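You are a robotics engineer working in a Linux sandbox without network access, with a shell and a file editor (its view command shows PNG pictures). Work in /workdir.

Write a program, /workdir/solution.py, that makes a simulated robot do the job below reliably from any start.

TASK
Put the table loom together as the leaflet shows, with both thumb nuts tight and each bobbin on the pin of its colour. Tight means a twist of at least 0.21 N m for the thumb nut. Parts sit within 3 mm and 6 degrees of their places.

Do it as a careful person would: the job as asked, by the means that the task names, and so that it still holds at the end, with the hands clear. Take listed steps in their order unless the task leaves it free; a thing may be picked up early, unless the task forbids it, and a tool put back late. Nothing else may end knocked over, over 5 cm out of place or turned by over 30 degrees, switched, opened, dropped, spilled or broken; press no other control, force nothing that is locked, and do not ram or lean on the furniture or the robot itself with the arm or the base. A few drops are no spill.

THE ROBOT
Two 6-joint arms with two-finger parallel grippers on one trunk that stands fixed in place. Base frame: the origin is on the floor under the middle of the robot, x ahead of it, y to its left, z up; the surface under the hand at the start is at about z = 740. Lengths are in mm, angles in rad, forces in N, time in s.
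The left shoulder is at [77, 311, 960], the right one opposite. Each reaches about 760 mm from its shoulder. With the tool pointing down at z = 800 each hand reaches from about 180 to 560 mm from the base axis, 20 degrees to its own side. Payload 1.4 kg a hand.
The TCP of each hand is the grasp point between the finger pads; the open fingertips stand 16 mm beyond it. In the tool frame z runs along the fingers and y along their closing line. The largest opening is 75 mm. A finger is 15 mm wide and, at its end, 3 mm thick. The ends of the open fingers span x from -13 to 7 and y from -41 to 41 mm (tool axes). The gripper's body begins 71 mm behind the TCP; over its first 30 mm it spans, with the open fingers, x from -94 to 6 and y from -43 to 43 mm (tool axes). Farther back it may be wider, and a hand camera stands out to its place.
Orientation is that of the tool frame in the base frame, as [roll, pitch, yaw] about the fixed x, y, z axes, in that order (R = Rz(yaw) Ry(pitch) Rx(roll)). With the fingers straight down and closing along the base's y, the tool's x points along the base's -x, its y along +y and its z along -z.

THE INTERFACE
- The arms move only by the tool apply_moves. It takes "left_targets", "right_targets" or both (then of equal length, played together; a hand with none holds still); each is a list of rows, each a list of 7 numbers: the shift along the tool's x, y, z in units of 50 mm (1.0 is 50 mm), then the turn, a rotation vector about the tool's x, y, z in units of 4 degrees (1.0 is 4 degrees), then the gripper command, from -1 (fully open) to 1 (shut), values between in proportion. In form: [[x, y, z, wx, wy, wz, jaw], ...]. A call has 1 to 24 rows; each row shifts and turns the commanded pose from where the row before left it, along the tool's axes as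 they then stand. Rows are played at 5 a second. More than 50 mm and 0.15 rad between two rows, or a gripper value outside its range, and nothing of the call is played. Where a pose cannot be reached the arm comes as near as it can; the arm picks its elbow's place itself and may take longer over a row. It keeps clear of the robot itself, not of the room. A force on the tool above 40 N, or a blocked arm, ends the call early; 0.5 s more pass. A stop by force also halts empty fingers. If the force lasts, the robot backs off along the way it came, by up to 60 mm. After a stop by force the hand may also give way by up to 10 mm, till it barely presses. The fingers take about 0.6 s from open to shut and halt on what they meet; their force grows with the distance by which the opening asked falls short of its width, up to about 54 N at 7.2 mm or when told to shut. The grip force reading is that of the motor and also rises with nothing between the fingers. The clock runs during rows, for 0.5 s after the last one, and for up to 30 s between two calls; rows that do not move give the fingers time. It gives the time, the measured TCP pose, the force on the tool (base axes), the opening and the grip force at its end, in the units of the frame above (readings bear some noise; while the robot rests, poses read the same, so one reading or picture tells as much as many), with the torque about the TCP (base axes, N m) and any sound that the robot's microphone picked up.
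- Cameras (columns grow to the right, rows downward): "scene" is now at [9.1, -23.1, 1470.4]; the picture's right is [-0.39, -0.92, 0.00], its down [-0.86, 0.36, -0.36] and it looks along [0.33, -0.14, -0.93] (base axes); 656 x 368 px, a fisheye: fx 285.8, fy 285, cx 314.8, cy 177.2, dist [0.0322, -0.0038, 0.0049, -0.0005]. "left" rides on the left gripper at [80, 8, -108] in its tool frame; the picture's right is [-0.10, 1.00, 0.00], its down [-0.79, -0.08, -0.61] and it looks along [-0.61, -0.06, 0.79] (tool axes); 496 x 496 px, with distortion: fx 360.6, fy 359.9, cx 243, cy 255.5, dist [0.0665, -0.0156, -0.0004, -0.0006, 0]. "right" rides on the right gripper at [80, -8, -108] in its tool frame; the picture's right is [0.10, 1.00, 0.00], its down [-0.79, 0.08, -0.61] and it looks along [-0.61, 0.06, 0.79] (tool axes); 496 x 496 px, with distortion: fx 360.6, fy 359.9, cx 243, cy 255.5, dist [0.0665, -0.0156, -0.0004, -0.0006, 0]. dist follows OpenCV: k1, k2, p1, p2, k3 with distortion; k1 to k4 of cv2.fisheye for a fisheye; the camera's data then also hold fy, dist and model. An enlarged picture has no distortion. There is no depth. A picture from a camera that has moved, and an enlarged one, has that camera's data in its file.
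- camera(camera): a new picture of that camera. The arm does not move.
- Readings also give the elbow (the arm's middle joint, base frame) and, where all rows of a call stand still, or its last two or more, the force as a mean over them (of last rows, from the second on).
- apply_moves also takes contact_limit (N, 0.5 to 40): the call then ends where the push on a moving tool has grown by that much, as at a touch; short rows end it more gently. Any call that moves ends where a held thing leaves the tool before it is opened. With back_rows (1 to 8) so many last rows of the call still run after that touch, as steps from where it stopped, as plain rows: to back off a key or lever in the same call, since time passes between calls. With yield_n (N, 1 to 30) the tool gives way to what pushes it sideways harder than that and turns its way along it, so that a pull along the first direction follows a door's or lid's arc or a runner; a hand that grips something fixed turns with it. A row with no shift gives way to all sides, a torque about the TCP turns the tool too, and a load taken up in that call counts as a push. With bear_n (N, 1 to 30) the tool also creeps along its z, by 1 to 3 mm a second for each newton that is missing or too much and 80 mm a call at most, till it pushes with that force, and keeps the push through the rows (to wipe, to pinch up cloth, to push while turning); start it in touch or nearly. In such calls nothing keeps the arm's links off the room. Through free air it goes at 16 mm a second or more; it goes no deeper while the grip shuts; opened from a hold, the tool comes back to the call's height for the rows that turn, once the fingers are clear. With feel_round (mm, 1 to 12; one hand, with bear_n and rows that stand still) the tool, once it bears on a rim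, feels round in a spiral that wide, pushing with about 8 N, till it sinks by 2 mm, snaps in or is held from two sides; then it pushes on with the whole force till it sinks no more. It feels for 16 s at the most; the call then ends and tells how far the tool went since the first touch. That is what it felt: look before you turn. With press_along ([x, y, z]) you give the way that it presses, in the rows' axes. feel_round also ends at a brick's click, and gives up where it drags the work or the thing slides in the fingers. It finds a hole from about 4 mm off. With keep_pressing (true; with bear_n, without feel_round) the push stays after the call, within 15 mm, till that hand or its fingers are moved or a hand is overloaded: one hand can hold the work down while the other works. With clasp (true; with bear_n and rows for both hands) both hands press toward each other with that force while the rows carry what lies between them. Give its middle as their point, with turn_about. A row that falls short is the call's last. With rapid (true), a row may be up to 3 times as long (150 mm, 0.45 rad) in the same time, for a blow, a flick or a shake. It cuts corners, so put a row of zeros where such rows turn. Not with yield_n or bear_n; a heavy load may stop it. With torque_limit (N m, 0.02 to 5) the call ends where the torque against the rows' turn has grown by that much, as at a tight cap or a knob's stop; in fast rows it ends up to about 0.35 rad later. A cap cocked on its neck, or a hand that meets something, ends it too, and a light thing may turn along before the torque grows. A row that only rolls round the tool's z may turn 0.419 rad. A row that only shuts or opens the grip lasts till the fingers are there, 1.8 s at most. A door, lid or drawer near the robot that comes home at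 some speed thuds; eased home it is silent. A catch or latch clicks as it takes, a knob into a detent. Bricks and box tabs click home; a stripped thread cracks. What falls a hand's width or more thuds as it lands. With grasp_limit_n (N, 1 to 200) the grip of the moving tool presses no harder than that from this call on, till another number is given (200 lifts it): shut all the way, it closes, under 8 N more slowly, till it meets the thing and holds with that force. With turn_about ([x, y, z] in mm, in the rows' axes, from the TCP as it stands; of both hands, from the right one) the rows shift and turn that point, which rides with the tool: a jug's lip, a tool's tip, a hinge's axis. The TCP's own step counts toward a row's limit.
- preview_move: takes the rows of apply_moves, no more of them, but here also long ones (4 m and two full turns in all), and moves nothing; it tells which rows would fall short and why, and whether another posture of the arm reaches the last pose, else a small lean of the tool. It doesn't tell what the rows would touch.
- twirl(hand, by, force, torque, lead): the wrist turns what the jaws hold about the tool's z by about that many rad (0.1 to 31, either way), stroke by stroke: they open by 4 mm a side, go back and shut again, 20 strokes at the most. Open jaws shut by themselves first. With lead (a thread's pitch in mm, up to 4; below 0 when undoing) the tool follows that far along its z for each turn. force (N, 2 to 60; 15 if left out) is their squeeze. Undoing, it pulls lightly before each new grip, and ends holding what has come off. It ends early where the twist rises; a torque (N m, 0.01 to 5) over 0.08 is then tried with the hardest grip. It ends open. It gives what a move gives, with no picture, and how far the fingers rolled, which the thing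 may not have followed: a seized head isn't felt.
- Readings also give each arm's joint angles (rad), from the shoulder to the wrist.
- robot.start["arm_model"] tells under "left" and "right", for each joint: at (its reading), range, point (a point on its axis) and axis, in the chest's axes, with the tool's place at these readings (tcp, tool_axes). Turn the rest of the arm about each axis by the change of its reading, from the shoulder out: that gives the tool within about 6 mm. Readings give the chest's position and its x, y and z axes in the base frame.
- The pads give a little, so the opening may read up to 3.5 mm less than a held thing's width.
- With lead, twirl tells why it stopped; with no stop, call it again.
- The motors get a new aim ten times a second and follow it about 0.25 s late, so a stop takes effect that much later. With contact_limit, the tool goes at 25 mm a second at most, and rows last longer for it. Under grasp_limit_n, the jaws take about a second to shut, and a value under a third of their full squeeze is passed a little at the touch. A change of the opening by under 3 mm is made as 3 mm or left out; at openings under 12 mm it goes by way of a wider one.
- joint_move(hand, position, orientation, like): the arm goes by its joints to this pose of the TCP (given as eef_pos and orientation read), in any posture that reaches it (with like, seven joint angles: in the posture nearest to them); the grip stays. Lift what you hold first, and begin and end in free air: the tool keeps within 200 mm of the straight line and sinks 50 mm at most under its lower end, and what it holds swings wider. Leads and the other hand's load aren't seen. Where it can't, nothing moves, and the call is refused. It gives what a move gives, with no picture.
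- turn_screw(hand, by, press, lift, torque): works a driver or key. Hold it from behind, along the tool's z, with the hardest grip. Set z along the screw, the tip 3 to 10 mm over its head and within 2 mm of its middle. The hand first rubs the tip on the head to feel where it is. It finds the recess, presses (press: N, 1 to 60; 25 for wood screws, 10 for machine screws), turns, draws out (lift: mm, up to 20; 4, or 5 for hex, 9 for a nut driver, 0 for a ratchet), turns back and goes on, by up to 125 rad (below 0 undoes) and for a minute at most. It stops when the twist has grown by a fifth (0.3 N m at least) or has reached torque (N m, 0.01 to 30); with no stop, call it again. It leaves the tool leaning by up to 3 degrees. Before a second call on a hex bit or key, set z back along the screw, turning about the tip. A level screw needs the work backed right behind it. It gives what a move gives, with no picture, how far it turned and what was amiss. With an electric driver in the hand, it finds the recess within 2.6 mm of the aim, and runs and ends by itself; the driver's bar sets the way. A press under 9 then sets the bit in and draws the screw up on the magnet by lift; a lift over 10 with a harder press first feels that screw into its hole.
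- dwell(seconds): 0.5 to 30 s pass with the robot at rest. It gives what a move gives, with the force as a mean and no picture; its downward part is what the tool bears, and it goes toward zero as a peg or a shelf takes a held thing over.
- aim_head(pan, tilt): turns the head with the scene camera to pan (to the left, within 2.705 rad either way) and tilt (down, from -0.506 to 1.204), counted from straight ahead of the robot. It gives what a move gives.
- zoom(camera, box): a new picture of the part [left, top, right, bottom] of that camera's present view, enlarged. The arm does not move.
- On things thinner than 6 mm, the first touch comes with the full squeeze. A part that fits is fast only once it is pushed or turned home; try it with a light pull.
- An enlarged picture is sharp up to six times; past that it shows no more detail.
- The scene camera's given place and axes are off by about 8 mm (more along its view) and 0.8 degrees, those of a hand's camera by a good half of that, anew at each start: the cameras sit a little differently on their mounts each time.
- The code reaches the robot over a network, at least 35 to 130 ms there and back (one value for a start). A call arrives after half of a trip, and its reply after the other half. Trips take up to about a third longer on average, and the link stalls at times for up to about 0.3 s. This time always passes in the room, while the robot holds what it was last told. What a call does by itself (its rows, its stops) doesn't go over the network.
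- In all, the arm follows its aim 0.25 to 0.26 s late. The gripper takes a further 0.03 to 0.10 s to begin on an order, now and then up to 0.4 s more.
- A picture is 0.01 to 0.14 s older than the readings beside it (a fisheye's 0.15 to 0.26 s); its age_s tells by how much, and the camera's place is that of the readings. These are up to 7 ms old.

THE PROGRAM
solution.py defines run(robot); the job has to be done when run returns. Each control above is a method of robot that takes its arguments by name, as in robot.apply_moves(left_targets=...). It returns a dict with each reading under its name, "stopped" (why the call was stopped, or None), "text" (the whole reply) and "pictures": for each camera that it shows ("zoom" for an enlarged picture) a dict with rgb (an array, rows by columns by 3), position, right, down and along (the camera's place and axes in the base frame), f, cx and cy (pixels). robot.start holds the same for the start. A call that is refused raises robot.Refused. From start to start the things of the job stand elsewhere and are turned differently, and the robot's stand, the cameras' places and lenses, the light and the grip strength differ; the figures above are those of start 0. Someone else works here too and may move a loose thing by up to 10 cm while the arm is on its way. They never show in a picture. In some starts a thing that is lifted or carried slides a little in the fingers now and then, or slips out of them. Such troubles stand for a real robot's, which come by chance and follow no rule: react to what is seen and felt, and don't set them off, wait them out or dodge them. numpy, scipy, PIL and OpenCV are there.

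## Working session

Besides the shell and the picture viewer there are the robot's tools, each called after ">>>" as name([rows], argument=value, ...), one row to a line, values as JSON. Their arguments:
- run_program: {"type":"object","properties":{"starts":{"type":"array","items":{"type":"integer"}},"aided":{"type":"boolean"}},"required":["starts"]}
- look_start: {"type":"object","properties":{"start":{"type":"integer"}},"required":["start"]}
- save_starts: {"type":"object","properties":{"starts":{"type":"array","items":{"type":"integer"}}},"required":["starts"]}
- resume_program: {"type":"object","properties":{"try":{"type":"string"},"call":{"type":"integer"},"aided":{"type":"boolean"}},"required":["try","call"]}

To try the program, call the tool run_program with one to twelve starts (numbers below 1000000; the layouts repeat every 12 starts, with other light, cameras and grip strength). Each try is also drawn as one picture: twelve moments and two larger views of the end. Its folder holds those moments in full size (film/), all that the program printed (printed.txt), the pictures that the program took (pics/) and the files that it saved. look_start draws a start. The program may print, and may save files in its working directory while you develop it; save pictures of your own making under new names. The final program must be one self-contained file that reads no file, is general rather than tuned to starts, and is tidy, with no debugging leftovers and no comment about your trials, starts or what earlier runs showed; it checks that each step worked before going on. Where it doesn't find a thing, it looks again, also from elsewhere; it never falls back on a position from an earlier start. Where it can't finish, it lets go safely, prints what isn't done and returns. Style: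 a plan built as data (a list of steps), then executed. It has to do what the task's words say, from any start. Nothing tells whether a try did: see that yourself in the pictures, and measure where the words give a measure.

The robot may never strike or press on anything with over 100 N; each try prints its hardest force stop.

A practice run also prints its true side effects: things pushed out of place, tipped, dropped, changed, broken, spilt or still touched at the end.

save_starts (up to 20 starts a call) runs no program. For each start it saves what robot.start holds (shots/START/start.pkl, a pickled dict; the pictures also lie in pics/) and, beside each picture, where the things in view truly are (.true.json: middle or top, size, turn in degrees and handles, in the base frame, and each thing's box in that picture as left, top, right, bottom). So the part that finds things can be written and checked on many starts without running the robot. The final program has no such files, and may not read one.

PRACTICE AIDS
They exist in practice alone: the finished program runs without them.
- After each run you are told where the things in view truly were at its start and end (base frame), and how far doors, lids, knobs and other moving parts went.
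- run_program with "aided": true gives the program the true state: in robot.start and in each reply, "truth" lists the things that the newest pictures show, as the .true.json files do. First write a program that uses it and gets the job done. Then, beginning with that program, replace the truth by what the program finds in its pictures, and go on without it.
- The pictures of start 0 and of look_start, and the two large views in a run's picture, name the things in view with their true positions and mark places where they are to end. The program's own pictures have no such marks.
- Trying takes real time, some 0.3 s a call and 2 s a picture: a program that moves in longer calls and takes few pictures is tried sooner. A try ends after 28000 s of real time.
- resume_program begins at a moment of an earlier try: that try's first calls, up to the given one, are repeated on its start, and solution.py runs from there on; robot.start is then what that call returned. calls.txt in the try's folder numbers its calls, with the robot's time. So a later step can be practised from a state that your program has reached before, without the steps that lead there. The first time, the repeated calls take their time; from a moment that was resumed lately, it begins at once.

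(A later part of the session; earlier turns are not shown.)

>>> run_program(starts=[0], aided=true)

```text
start 0: the program ran to its end; ended at 92 s after 55 calls; force stops 0; side effects: loom side1 is still touched; picture: runs/008_start0/film.png
truly, at the start (base frame, mm): loom side middle [560.0, 295.0, 797.0], turned -90.0 degrees; top rail middle [560.0, 195.0, 750.0], turned -90.0 degrees; loom side middle [560.0, 245.0, 797.0], turned -90.0 degrees; top rail middle [560.0, 145.0, 750.0], turned -90.0 degrees; kilim roller middle [585.0, -322.0, 760.0], turned -91.0 degrees; warp roller middle [648.0, -323.0, 760.0], turned -91.0 degrees; slatted heddle middle [560.0, 95.0, 803.0], turned 0.0 degrees; weaving comb middle [483.0, -411.0, 790.0], turned -1.0 degrees; red bobbin middle [519.0, -353.0, 766.0], turned -91.0 degrees; blue bobbin middle [521.0, -229.0, 766.0], turned -91.0 degrees; yellow bobbin middle [520.0, -291.0, 766.0], turned -91.0 degrees; thumb nut middle [458.0, -261.0, 751.0], turned 89.0 degrees; thumb nut middle [458.0, -326.0, 751.0], turned 89.0 degrees; red yarn tray middle [554.0, -322.0, 747.0], turned -91.0 degrees; yellow t-shirt middle [635.0, 434.0, 775.0], its own corners (two of the hem, then the upper outer ends) [[656.0, 344.0, 754.0], [669.0, 429.0, 742.0], [707.0, 504.0, 741.0], [545.0, 395.0, 744.0]], the middle of its top edge [594.0, 520.0, 744.0], 22% lying open; orange napkin middle [619.0, -567.0, 758.0], its own corners [[627.0, -548.0, 741.0], [721.0, -593.0, 741.0], [531.0, -557.0, 780.0], [483.0, -553.0, 741.0]], 22% lying open
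truly, at the end (base frame, mm): top rail middle [560.0, 195.0, 750.0], turned -90.0 degrees; loom side middle [604.0, 5.0, 816.0], turned -90.0 degrees; top rail middle [560.0, 145.0, 750.0], turned -90.0 degrees; kilim roller middle [585.0, -322.0, 760.0], turned -91.0 degrees; warp roller middle [648.0, -323.0, 760.0], turned -91.0 degrees; slatted heddle middle [560.0, 95.0, 803.0], turned 0.0 degrees; weaving comb middle [483.0, -411.0, 790.0], turned -1.0 degrees; red bobbin middle [519.0, -353.0, 766.0], turned -91.0 degrees; blue bobbin middle [521.0, -229.0, 766.0], turned -91.0 degrees; yellow bobbin middle [520.0, -291.0, 766.0], turned -91.0 degrees; thumb nut middle [458.0, -261.0, 751.0], turned 89.0 degrees; thumb nut middle [458.0, -326.0, 751.0], turned 89.0 degrees; loom board middle [585.0, -70.0, 766.0], turned -90.0 degrees; red frame tray middle [560.0, 195.0, 747.0], turned -90.0 degrees; loom leaflet middle [830.0, -33.0, 873.0], turned -90.0 degrees; red yarn tray middle [554.0, -322.0, 747.0], turned -91.0 degrees
```

```bash
cd /workdir && cat runs/008_start0/trace.txt
```

```text
[  5   10s]   p001 survey
[  6   12s]   p002 mount left 0.98
[  7   13s]   p003 mount right 0.94
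[  7   13s] pick [555. 245. 819.] lean 52 az 0 tiltY 0 spare 198 room 1.00 place [605.   5. 823.] lean 52 az -0 tiltY 0 spare 59 room 1.07
[  9   18s]   p004 look left hand [-2.2  0.1 11.9 -1.1 -2.2  0.6] rest [ 0.8 88. ]
[ 11   20s]   p005 look left hand [-1.   0.5 -0.7 -0.  -0.2  0.2] rest [  0.8 345.2] loom side [ 0.5  0.3 -0.   0.1 -0.1 -0.1] [  1.  159.6]
[ 13   25s]   p006 look left hand [-1.  -1.7 -0.2  0.1 -0.1 -0.1] rest [  0.8 387.2] loom side [-0.1  0.3  0.  -0.1  0.   0.6] [  0.8 136.6]
[ 13   25s]   at grip, off [-0.  -2.7  1.8  0.  -0.3 -0.8]
[ 14   27s]   width 15.6 of 16
[ 16   29s]   p007 look left hand [-0.3 -0.2 -0.7  0.1  0.   0. ] rest [  0.8 441.6] loom side [-0.8  0.5 -0.2 -0.  -0.4  0.2] [  0.9 132.6]
[ 19   44s]   p008 look left hand [ 0.  -1.  -2.9  0.1 -0.1 -0.2] rest [  0.9 197.6] loom side [ 1.1 -1.2  0.5  0.3  0.8  0.6] [  0.9 138. ]
[ 19   44s] saved state 19
[ 21   51s]   p009 look left hand [ 0.1  0.2 -0.1  0.   0.   0. ] rest [  0.9 198.8] loom side [-0.5  0.   1.1 -0.   0.3 -0. ] [  0.9 140. ]
[ 21   51s] dither read-aim mrad [ 1.2  5.8  1.7 10.8 -1.   0.5] pred err [-2.8  1.3 -5.6  0.5  0.9 -0. ] true err [-2.7  1.5 -5.7  0.5  0.9 -0. ] F [-2.1  0.6  0.3]
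[ 23   60s]   p010 look left hand [-0.3  0.1 -0.6  0.1  0.  -0. ] rest [  0.9 198.8] loom side [-0.3  0.  -0.  -0.  -0.2 -0.1] [  1. 139.]
[ 23   60s] dither read-aim mrad [ 1.1  6.9 -0.9 11.4 -3.1  0.6] pred err [-2.7  0.4 -5.5  0.4  0.9 -0.2] true err [-3.   0.5 -6.1  0.5  0.9 -0.2] F [ 2.2 -2.8 -1. ]
[ 25   67s]   p011 look left hand [-0.1 -0.4 -0.  -0.   0.  -0. ] rest [  0.9 203.8] loom side [-0.2 -0.   0.   0.  -0.1 -0. ] [  1. 137.]
[ 25   67s] dither read-aim mrad [ 0.9  7.5  3.1  2.4 -4.2  0.6] pred err [-2.1  0.1 -5.9  0.2  0.7 -0.2] true err [-2.3 -0.3 -5.9  0.2  0.7 -0.2] F [ 0.   0.2 -0.9]
[ 27   74s]   p012 look left hand [-0.2 -0.5 -0.  -0.   0.  -0. ] rest [  0.9 199.5] loom side [ 0.  0. -0.  0.  0. -0.] [  1. 135.]
[ 27   74s] dither read-aim mrad [ 1.5  2.5 12.2 -2.  -0.1  0.7] pred err [-3.   1.1 -5.7  0.4  0.6 -0. ] true err [-3.1  0.5 -5.8  0.4  0.6 -0.1] F [ 1.5 -0.6 -1.3]
[ 29   81s]   p013 look left hand [-0.2 -0.1  0.2  0.  -0.  -0. ] rest [  0.9 205.2] loom side [-0.1  0.   0.  -0.  -0.  -0. ] [  1. 133.]
[ 29   81s] dither read-aim mrad [ 0.9  8.4 -6.8 22.6 -4.4 -0.1] pred err [-3.2  1.1 -5.7  0.6  1.2 -0.2] true err [-3.3  0.9 -5.5  0.6  1.2 -0.2] F [-1.2  1.8 -0.4]
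[ 31   87s]   p014 look left hand [-0.3 -0.6 -0.1  0.   0.  -0.1] rest [  0.9 201.2] loom side [-0.1 -0.   0.   0.  -0.1 -0. ] [  1. 135.]
[ 31   87s] dither read-aim mrad [ 1.4  7.1  2.2  3.7 -3.1  0. ] pred err [-2.2  0.2 -5.8  0.3  0.7 -0.2] true err [-2.5 -0.4 -5.9  0.3  0.7 -0.3] F [ 1.5 -0.6 -0.7]
[ 31   87s] up [ -0.1 -25.5 -26.5  51.9  -0.1  -0.1] retract [-3.6 -8.9 23.1 -0.6 -0.9  0.8]
[ 33   93s]   p015 look left hand [-0.3 -0.7  0.2 -0.  -0.  -0.1] rest [  0.9 207.3] loom side [-0.1  0.   0.  -0.  -0.  -0. ] [  1. 135.]
[ 33   93s] oneway read-aim mrad [ 3.8  1.9  1.2 24.7 -5.5  7.2] pred err [-5.5  0.1 -5.2  0.4  1.4 -0.1] true err [-5.8 -0.6 -5.   0.3  1.4 -0.2] F [-1.1 -0.8 -1.1]
[ 35   99s]   p016 look left hand [-0.3 -0.7  0.7 -0.  -0.  -0. ] rest [  0.9 204.4] loom side [ 0. -0. -0.  0.  0. -0.] [  1. 134.]
[ 35   99s] oneway read-aim mrad [ 6.   3.3 -1.  25.7  1.2  5.2] pred err [-5.6 -0.  -5.2  0.7  1.3 -0.1] true err [-5.9 -0.7 -4.5  0.7  1.3 -0.1] F [-1.2 -0.2 -0.7]
[ 37  103s]   p017 look left hand [-0.2 -0.5  0.1 -0.  -0.1 -0.1] rest [  0.9 205.7] loom side [-0. -0.  0.  0. -0. -0.] [  1. 134.]
[ 37  103s] oneway read-aim mrad [ 4.9  4.8 -5.5 29.  -3.7  7.8] pred err [-5.2 -0.5 -5.2  0.4  1.4 -0.1] true err [-5.5 -1.  -5.1  0.4  1.4 -0.2] F [-4.5  3.   0.2]
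[ 39  109s]   p018 look left hand [-0.3 -0.5 -0.4 -0.   0.  -0. ] rest [  0.9 202.9] loom side [-0.  0.  0.  0. -0. -0.] [  1. 133.]
[ 39  109s] oneway read-aim mrad [ 6.1  3.9 -6.  25.6 -1.3  2.7] pred err [-4.7 -1.1 -3.8  0.6  1.2 -0.3] true err [-5.1 -1.7 -4.2  0.6  1.2 -0.3] F [ 0.3  1.4 -0.4]
[ 41  115s]   p019 look left hand [-0.2 -0.4 -0.2  0.   0.  -0.1] rest [  0.9 201.5] loom side [ 0.  0. -0.  0.  0. -0.] [  1. 133.]
[ 41  115s] oneway read-aim mrad [ 6.3  1.3  3.7 18.6  2.6  2.5] pred err [-5.3 -0.1 -4.5  0.7  1.1 -0.1] true err [-5.4 -0.6 -4.8  0.7  1.1 -0.2] F [-0.5 -0.4 -0.9]
[ 43  119s]   p020 look left hand [-0.3 -0.3 -0.1  0.   0.  -0.1] rest [  0.9 198.7] loom side [-0. -0. -0.  0. -0. -0.] [  1. 133.]
[ 43  119s] oneway read-aim mrad [ 4.5  2.2  0.2 23.3 -0.9  7.1] pred err [-5.   0.  -4.5  0.5  1.2 -0. ] true err [-5.3 -0.3 -4.6  0.5  1.2 -0.1] F [ 0.  -0.5 -1.6]
[ 45  125s]   p021 look left hand [-0.2 -0.7  0.2 -0.  -0.  -0. ] rest [  0.9 203.2] loom side [ 0.  0.  0. -0.  0. -0.] [  1. 133.]
[ 45  125s] oneway read-aim mrad [ 5.2  1.9  0.9 26.2 -0.9  6.8] pred err [-5.8  0.  -5.   0.6  1.4 -0.1] true err [-6.  -0.6 -4.9  0.6  1.4 -0.1] F [-3.   2.  -0.8]
[ 47  136s]   p022 look left hand [ 0.5  1.  -0.   0.  -0.   0.1] rest [  0.9 203.5] loom side [-0.1  0.   0.1  0.  -0.1 -0. ] [  1. 133.]
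[ 47  136s] dither2 read-aim mrad [ 1.7  7.1 -4.1 17.5 -5.8  4.4] pred err [-3.1  0.2 -5.4  0.3  1.1 -0.1] true err [-2.6  1.1 -5.4  0.3  1.1 -0.1] F [-0.4  0.  -0.7]
[ 49  144s]   p023 look left hand [ 0.1  0.1  0.   0.  -0.   0. ] rest [  0.9 204.4] loom side [-0.1  0.   0.  -0.  -0.1 -0. ] [  1.  133.6]
[ 49  144s] dither2 read-aim mrad [ 3.7  8.3 -7.4 21.7 -2.7  3.7] pred err [-4.  -1.2 -5.3  0.5  1.1 -0.2] true err [-3.9 -1.1 -5.3  0.5  1.1 -0.2] F [-0.3 -0.1 -0.5]
[ 51  154s]   p024 look left hand [ 0.2  0.3 -0.1 -0.  -0.   0. ] rest [  0.9 206.4] loom side [ 0. -0.  0.  0.  0. -0.] [  1.  133.6]
[ 51  154s] dither2 read-aim mrad [ 3.3  6.4 -2.  14.7 -2.2  4. ] pred err [-3.7 -0.9 -5.2  0.4  1.  -0.2] true err [-3.5 -0.6 -5.3  0.3  1.  -0.1] F [ 1.2 -0.8  0.2]
[ 53  164s]   p025 look left hand [0.2 0.3 0.  0.  0.  0. ] rest [  0.9 200.2] loom side [-0. -0.  0.  0. -0. -0.] [  1.  133.6]
[ 53  164s] dither2 read-aim mrad [ 2.3  7.7 -4.8 15.8 -3.6  3. ] pred err [-3.2 -0.7 -5.1  0.3  1.  -0.2] true err [-2.9 -0.4 -5.1  0.3  1.  -0.2] F [-0.4  0.4 -0.3]
[ 55  172s]   p026 look left hand [-0.3 -0.8  0.2 -0.  -0.  -0.1] rest [  0.9 206.2] loom side [-0.5  0.  -0.5 -0.   0.1 -0. ] [  0.9 133. ]
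[ 55  172s] dither2 read-aim mrad [ 1.3  7.5 -1.7 12.3 -4.   4.2] pred err [-3.  -0.3 -5.7  0.2  0.9 -0.1] true err [-3.3 -1.1 -5.4  0.2  0.9 -0.2] F [0.6 0.4 0.1]
[ 55  172s] end; robot time 162 cpu 11 clock None
```

```bash
cd /workdir && ls && wc -l src/*.py dev/*.py && cat build.py && cat src/10_geom.py src/20_shape.py src/25_parts.py
```

```text
build.py
dev
pics
runs
shots
solution.py
src
start0
  103 src/10_geom.py
  128 src/20_shape.py
  111 src/25_parts.py
  268 src/30_vision.py
  197 src/40_kinematics.py
   86 src/45_grips.py
  154 src/50_arm.py
   73 src/60_bench.py
   53 src/70_builder.py
   27 dev/calib1.py
   29 dev/e1.py
   29 dev/head0.py
   87 dev/hooks.py
   40 dev/kin.py
   30 dev/lib.py
   12 dev/mont.py
   34 dev/shapefit.py
 1461 total
"""python3 build.py [final | dev [experiment file]]"""
import glob, sys
text = ''.join(open(f).read() for f in sorted(glob.glob('/workdir/src/*.py')))
if sys.argv[1] == 'final':
    text = ''.join(l for l in text.splitlines(True) if not l.rstrip().endswith('#DEV'))
else:
    text += open('/workdir/dev/hooks.py').read() + ''.join(open(f).read() for f in sys.argv[2:])
compile(text, 'solution.py', 'exec')
open('/workdir/solution.py', 'w').write(text)
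import itertools

import cv2
import numpy as np
from scipy.spatial import ConvexHull
from scipy.spatial.transform import Rotation

# ---------------------------------------------------------------------------
# Rigid motions (mm and rad)
# ---------------------------------------------------------------------------

DEG = np.pi / 180
EX, EY, EZ = np.eye(3)


def unit(v):
    v = np.asarray(v, float)
    return v / np.maximum(np.linalg.norm(v, axis=-1, keepdims=True), 1e-12)


def skew(v):
    return np.array([[0, -v[2], v[1]], [v[2], 0, -v[0]], [-v[1], v[0], 0.0]])


def rot(w):
    """The matrix of a rotation vector."""
    angle = np.linalg.norm(w)
    if angle < 1e-12:
        return np.eye(3)
    k = skew(np.asarray(w) / angle)
    return np.eye(3) + np.sin(angle) * k + (1 - np.cos(angle)) * k @ k


def rotvec(r):
    """The rotation vector of a matrix."""
    v = np.array([r[2, 1] - r[1, 2], r[0, 2] - r[2, 0], r[1, 0] - r[0, 1]]) / 2
    sin, cos = np.linalg.norm(v), (np.trace(r) - 1) / 2
    if cos < -0.9:
        return Rotation.from_matrix(r).as_rotvec()
    return v * (np.arctan2(sin, cos) / sin) if sin > 1e-12 else v


def pose(p=(0, 0, 0), r=None):
    m = np.eye(4)
    m[:3, 3] = p
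    if r is not None:
        m[:3, :3] = r
    return m


def flat(x, y, z, yaw=0.0):
    """An upright pose."""
    return pose((x, y, z), rot(EZ * yaw))


def inv(m):
    return pose(-m[:3, :3].T @ m[:3, 3], m[:3, :3].T)


def apply(m, points):
    return np.asarray(points, float) @ m[:3, :3].T + m[:3, 3]


def nudge(m, step):
    """A pose shifted by step[:3] and turned by step[3:] about its own origin, in its parent's axes."""
    return pose(m[:3, 3] + step[:3], rot(step[3:]) @ m[:3, :3])


def gap(a, b):
    """The step that nudges pose a to pose b."""
    return np.r_[b[:3, 3] - a[:3, 3], rotvec(b[:3, :3] @ a[:3, :3].T)]


def shifted(m, shift):
    return pose(m[:3, 3] + shift, m[:3, :3])


def raised(m, height):
    return shifted(m, EZ * height)


def turned(m, centre, w):
    """A pose turned by the rotation vector w about a point."""
    r = rot(w)
    return pose(centre + r @ (m[:3, 3] - centre), r @ m[:3, :3])


def heading(m):
    return np.arctan2(m[1, 0], m[0, 0])


def lean_of(m):
    """The angle between a pose's z axis and the vertical."""
    return np.arccos(np.clip(m[2, 2], -1, 1))


def wrap(angle, period=2 * np.pi):
    return (angle + period / 2) % period - period / 2


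def spread(shift, turn):
    """A pose covariance from standard deviations in mm and degrees."""
    return np.diag(np.r_[np.ones(3) * shift, np.ones(3) * np.asarray(turn) * DEG] ** 2)


# ---------------------------------------------------------------------------
# Shapes: edges to look for in pictures, and convex solids that hide and collide
# ---------------------------------------------------------------------------

class Shape:
    SPACING = 1.0

    def __init__(self):
        self.edges = []     # rows of: point, tangent, two face normals, way to the darker side, weight
        self.tubes = []     # rows of: point on the axis, axis, radius, slope, weight
        self.solids = []    # rows of planes: normal, offset
        self.corners = []

    def line(self, a, b, n1, n2=None, dark=(0, 0, 0), weight=1.0, trim=1.0):
        a, b = np.array(a, float), np.array(b, float)
        length = np.linalg.norm(b - a)
        along = (b - a) / length
        trim = min(trim, length / 3)
        for s in np.linspace(trim, length - trim, max(1, round((length - 2 * trim) / self.SPACING) + 1)):
            self.edges.append([*(a + s * along), *along, *n1, *(n1 if n2 is None else n2), *dark, weight])

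    def ring(self, centre, axis, radius, n1, n2=None, dark=0, weight=1.0):
        """A circle; its face normals are given as (outward, along the axis), its darker side as outward."""
        u = unit(np.cross(axis, EX if abs(axis[0]) < 0.9 else EY))
        v = np.cross(axis, u)
        n2 = n1 if n2 is None else n2
        for a in np.linspace(0, 2 * np.pi, round(2 * np.pi * radius / self.SPACING), endpoint=False):
            out = u * np.cos(a) + v * np.sin(a)
            self.edges.append([*(centre + radius * out), *np.cross(axis, out), *(n1[0] * out + n1[1] * axis),
                               *(n2[0] * out + n2[1] * axis), *(dark * out), weight])

    def solid(self, points):
        points = np.array(points, float)
        planes = ConvexHull(points).equations
        planes = planes[np.unique(planes.round(4), axis=0, return_index=True)[1]]
        self.solids.append(planes)
        self.corners.extend(points)

    def block(self, xs, ys, zs):
        self.solid(list(itertools.product(xs, ys, zs)))

    def prism(self, outline, half, skip=(), weight=1.0):
        """The edges of an anticlockwise outline in (x, z), drawn out from y = -half to half."""
        points = np.array([(x, 0, z) for x, z in outline], float)
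        normals = unit(np.cross(np.roll(points, -1, 0) - points, -EY))
        for i, (a, b) in enumerate(zip(points, np.roll(points, -1, 0))):
            if i not in skip:
                for side in (-1, 1):
                    self.line(a + side * half * EY, b + side * half * EY, normals[i], side * EY, weight=weight)
            if i not in skip and (i - 1) % len(points) not in skip:
                self.line(a - half * EY, a + half * EY, normals[i - 1], normals[i], weight=weight)

    def pocket(self, x, y, z, half_x, half_y):
        """The rim of a dark rectangular hole in a top face."""
        for side in (-1, 1):
            self.line((x - half_x, y + side * half_y, z), (x + half_x, y + side * half_y, z), EZ, dark=-side * EY)
            self.line((x + side * half_x, y - half_y, z), (x + side * half_x, y + half_y, z), EZ, dark=-side * EX)

    def lathe(self, origin, axis, profile, rings=(), bare=(), weight=1.0):
        """A turned part from (height, radius) pairs; rings names the corners that show as edges."""
        origin = np.array(origin, float)
        points = np.array([(profile[0][0], 0), *profile, (profile[-1][0], 0)], float)
        steps = np.diff(points, axis=0)
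        normals = unit(steps * (1, -1))
        for i in rings:
            self.ring(origin + profile[i][0] * axis, axis, profile[i][1], normals[i], normals[i + 1], weight=weight)
        u = unit(np.cross(axis, EX if abs(axis[0]) < 0.9 else EY))
        round_ = [rot(axis * a) @ u for a in np.arange(12) * np.pi / 6]
        for i, ((h0, r0), (h1, r1)) in enumerate(zip(profile, profile[1:])):
            if h1 - h0 < 0.5:
                continue
            self.solid([origin + h * axis + r * out for h, r in ((h0, r0), (h1, r1)) for out in round_])
            slope = (r1 - r0) / (h1 - h0)
            for h in np.arange(h0 + 0.7, h1 - 0.6, self.SPACING) if i not in bare else ():
                self.tubes.append([*(origin + h * axis), *axis, r0 + slope * (h - h0), slope, weight])

    def finish(self):
        self.edges = np.array(self.edges, float).reshape(-1, 16)
        self.tubes = np.array(self.tubes, float).reshape(-1, 9)
        most = max(len(s) for s in self.solids)
        self.solids = np.array([np.vstack([s, np.repeat(s[:1], most - len(s), 0)]) for s in self.solids])
        self.corners = np.array(self.corners)
        self.low, self.high = self.corners.min(0), self.corners.max(0)
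        self.middle = (self.low + self.high) / 2
        self.radius = np.linalg.norm(self.corners - self.middle, axis=1).max()
        return self

    def outline(self, eye):
        """Points, tangents, darker sides and weights of the edges that face an eye."""
        e = self.edges
        sight = unit(eye - e[:, :3])
        facing = np.maximum((sight * e[:, 6:9]).sum(1), (sight * e[:, 9:12]).sum(1)) > 0.06
        found = [e[facing][:, [0, 1, 2, 3, 4, 5, 12, 13, 14, 15]]]
        if len(self.tubes):
            centre, axis, radius, slope, weight = np.split(self.tubes, [3, 6, 7, 8], axis=1)
            height = ((eye - centre) * axis).sum(1, keepdims=True)
            across = eye - centre - height * axis
            cos = (radius + slope * height) / np.maximum(np.linalg.norm(across, axis=1, keepdims=True), 1e-6)
            sin = np.sqrt(np.maximum(1 - cos ** 2, 0))
            for side in (-1, 1):
                out = cos * unit(across) + side * sin * np.cross(axis, unit(across))
                rows = np.hstack([centre + radius * out, unit(axis + slope * out), 0 * out, weight])
                found.append(rows[np.abs(cos[:, 0]) < 0.9])
        return np.split(np.vstack(found), [3, 6, 9], axis=1)

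    def hides(self, eye, points, grow):
        """Which points are hidden from an eye by the solids, grown by a margin."""
        rays = points - eye
        length = np.linalg.norm(rays, axis=1)
        nearest = np.clip(rays @ (self.middle - eye) / length ** 2, 0, 1)
        near = np.linalg.norm(eye + nearest[:, None] * rays - self.middle, axis=1) < self.radius + max(grow, 0)
        hidden = np.zeros(len(points), bool)
        if near.any():
            normals = self.solids[..., :3]
            start = (normals @ eye + self.solids[..., 3] - grow)[..., None]
            rate = normals @ rays[near].T
            rate[np.abs(rate) < 1e-9] = 1e-9
            cross = -start / rate
            enter = np.where(rate < 0, cross, 0).max(1).clip(0)
            leave = np.where(rate > 0, cross, 1).min(1).clip(max=1)
            hidden[near] = (enter < leave).any(0)
        return hidden

    def distance(self, points):
        """A lower bound of each point's distance from the solids; below zero inside."""
        return (self.solids[..., :3] @ points.T + self.solids[..., 3:]).max(1).min(0)


# The loom's measures. Each part's origin is the middle of its underside, a roller's its centre.
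TABLE_Z = 740.0
TRAY_FLOOR = 3.6
BOARD_TOP = 22.0
FRAME_X, SIDE_Y = 25.0, 75.0
TENON = 14.0
SIDE_TOP, STUD_TOP = 84.0, 106.0
NOTCH_X, NOTCH_DEPTH, AXLE = 60.0, 19.0, 6.0
PIN_X, PIN_YS, PIN_TOP = -100.0, (78.0, 36.0, -6.0), 52.0
COMB_Y = -64.0


def board_shape():
    s = Shape()
    s.prism([(-125, 0), (125, 0), (125, BOARD_TOP), (-125, BOARD_TOP)], 100, skip=(0,))
    for side in (-1, 1):
        s.line((side * 125, -100, 0), (side * 125, 100, 0), side * EX, weight=0.3)
        s.line((-125, side * 100, 0), (125, side * 100, 0), side * EY, weight=0.3)
        for end in (-1, 1):
            s.pocket(FRAME_X + end * 50, side * SIDE_Y, BOARD_TOP, 15.4, 8.3)
    s.block((-125, 125), (-100, 100), (0, BOARD_TOP))
    s.pocket(FRAME_X, 0, BOARD_TOP, 5.3, 60.3)
    s.pocket(PIN_X, COMB_Y, BOARD_TOP, 6.3, 22.4)
    for y in PIN_YS:
        s.ring(np.array([PIN_X, y, BOARD_TOP + 0.2]), EZ, 18, (0, 1))
        s.lathe((PIN_X, y, 0), EZ, [(BOARD_TOP, 3), (PIN_TOP - 1.5, 3), (PIN_TOP, 1.5)], bare=(1,), weight=0.6)
    return s.finish()


def side_shape():
    s = Shape()
    floor = SIDE_TOP - NOTCH_DEPTH
    half = [(35, TENON), (35, 0), (65, 0), (65, TENON), (85, TENON), (85, SIDE_TOP), (68.2, SIDE_TOP), (68.2, floor),
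            (51.8, floor), (51.8, SIDE_TOP)]
    s.prism(half + [(-x, z) for x, z in half[::-1]], 8)
    s.block((-85, 85), (-8, 8), (TENON, floor))
    s.block((-51.8, 51.8), (-8, 8), (TENON, SIDE_TOP))
    s.lathe((0, 0, 0), EZ, [(SIDE_TOP, 3), (STUD_TOP - 1.5, 3), (STUD_TOP, 1.5)], bare=(1,), weight=0.6)
    for end in (-1, 1):
        s.block((end * 68.2, end * 85), (-8, 8), (TENON, SIDE_TOP))
        s.block((end * 35, end * 65), (-8, 8), (0, TENON + 1))
        s.lathe((end * 34, 0, 0), EZ, [(SIDE_TOP, 3), (SIDE_TOP + 7, 3), (SIDE_TOP + 8, 2)], rings=(0,), bare=(1,))
    return s.finish()


def rail_shape():
    s = Shape()
    s.prism([(-85, 0), (85, 0), (85, 12), (-85, 12)], 9)
    s.block((-85, 85), (-9, 9), (0, 12))
    for x in (-34, 0, 34):
        s.ring(np.array([x, 0, 12.0]), EZ, 3.3, (0, 1), dark=-1)
    return s.finish()


def heddle_shape():
    s = Shape()
    s.prism([(-60, 0), (60, 0), (60, 118), (-60, 118)], 5)
    s.block((-60, 60), (-5, 5), (0, 118))
    window = [(-51, 26.3), (51, 26.3), (51, 100.3), (-51, 100.3)]
    for side, (a, b) in itertools.product((-1, 1), zip(window, np.roll(window, 1, 0))):
        s.line((a[0], side * 5, a[1]), (b[0], side * 5, b[1]), side * EY, weight=0.3)
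    return s.finish()


def roller_shape():
    s = Shape()
    half = [(64, 16.3), (64, AXLE), (86, AXLE), (86, 11.7), (96, 11.7), (99, 9)]
    s.lathe((0, 0, 0), EX, [(-h, r) for h, r in half[::-1]] + half, rings=(0, 2, 3, 4, 5, 6, 7, 8, 9, 11))
    for end in (-1, 1):
        s.ring(EX * end * 55, EX, 16.3, (1, 0))
    return s.finish()


def bobbin_shape():
    s = Shape()
    s.lathe((0, 0, 0), EZ, [(0, 14.1), (4.2, 14.1), (4.2, 13.5), (41, 13.5), (41, 14.1), (45, 14.1)], rings=(0, 4, 5))
    s.ring(EZ * 45, EZ, 4.5, (0, 1), dark=-1, weight=0.5)
    return s.finish()


def nut_shape():
    s = Shape()
    s.lathe((0, 0, 0), EZ, [(0, 8), (4, 8), (4, 14.2), (15, 14.2)], rings=(2, 3), bare=(0,))
    s.ring(EZ * 15, EZ, 3.0, (0, 1), dark=-1)
    return s.finish()


def comb_shape():
    s = Shape()
    s.prism([(-22, 0), (22, 0), (22, 36), (-22, 36)], 6)
    s.block((-22, 22), (-6, 6), (0, 36))
    s.lathe((0, 0, 0), EZ, [(36, 6), (52, 8.8), (84, 9.9), (92, 6.1)], rings=(3,))
    return s.finish()


def tray_shape():
    s = Shape()
    for side in (-1, 1):
        s.line((side * 125, -115, 12), (side * 125, 115, 12), EZ, weight=0.2)
        s.line((-110, side * 130, 12), (110, side * 130, 12), EZ, weight=0.2)
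        s.block((side * 120, side * 125), (-130, 130), (0, 14))
        s.block((-125, 125), (side * 125, side * 130), (0, 14))
    s.block((-125, 125), (-130, 130), (0, TRAY_FLOOR))
    return s.finish()


SHAPES = {'board': board_shape(), 'side': side_shape(), 'rail': rail_shape(), 'heddle': heddle_shape(),
          'roller': roller_shape(), 'bobbin': bobbin_shape(), 'nut': nut_shape(), 'comb': comb_shape(),
          'tray': tray_shape()}
```

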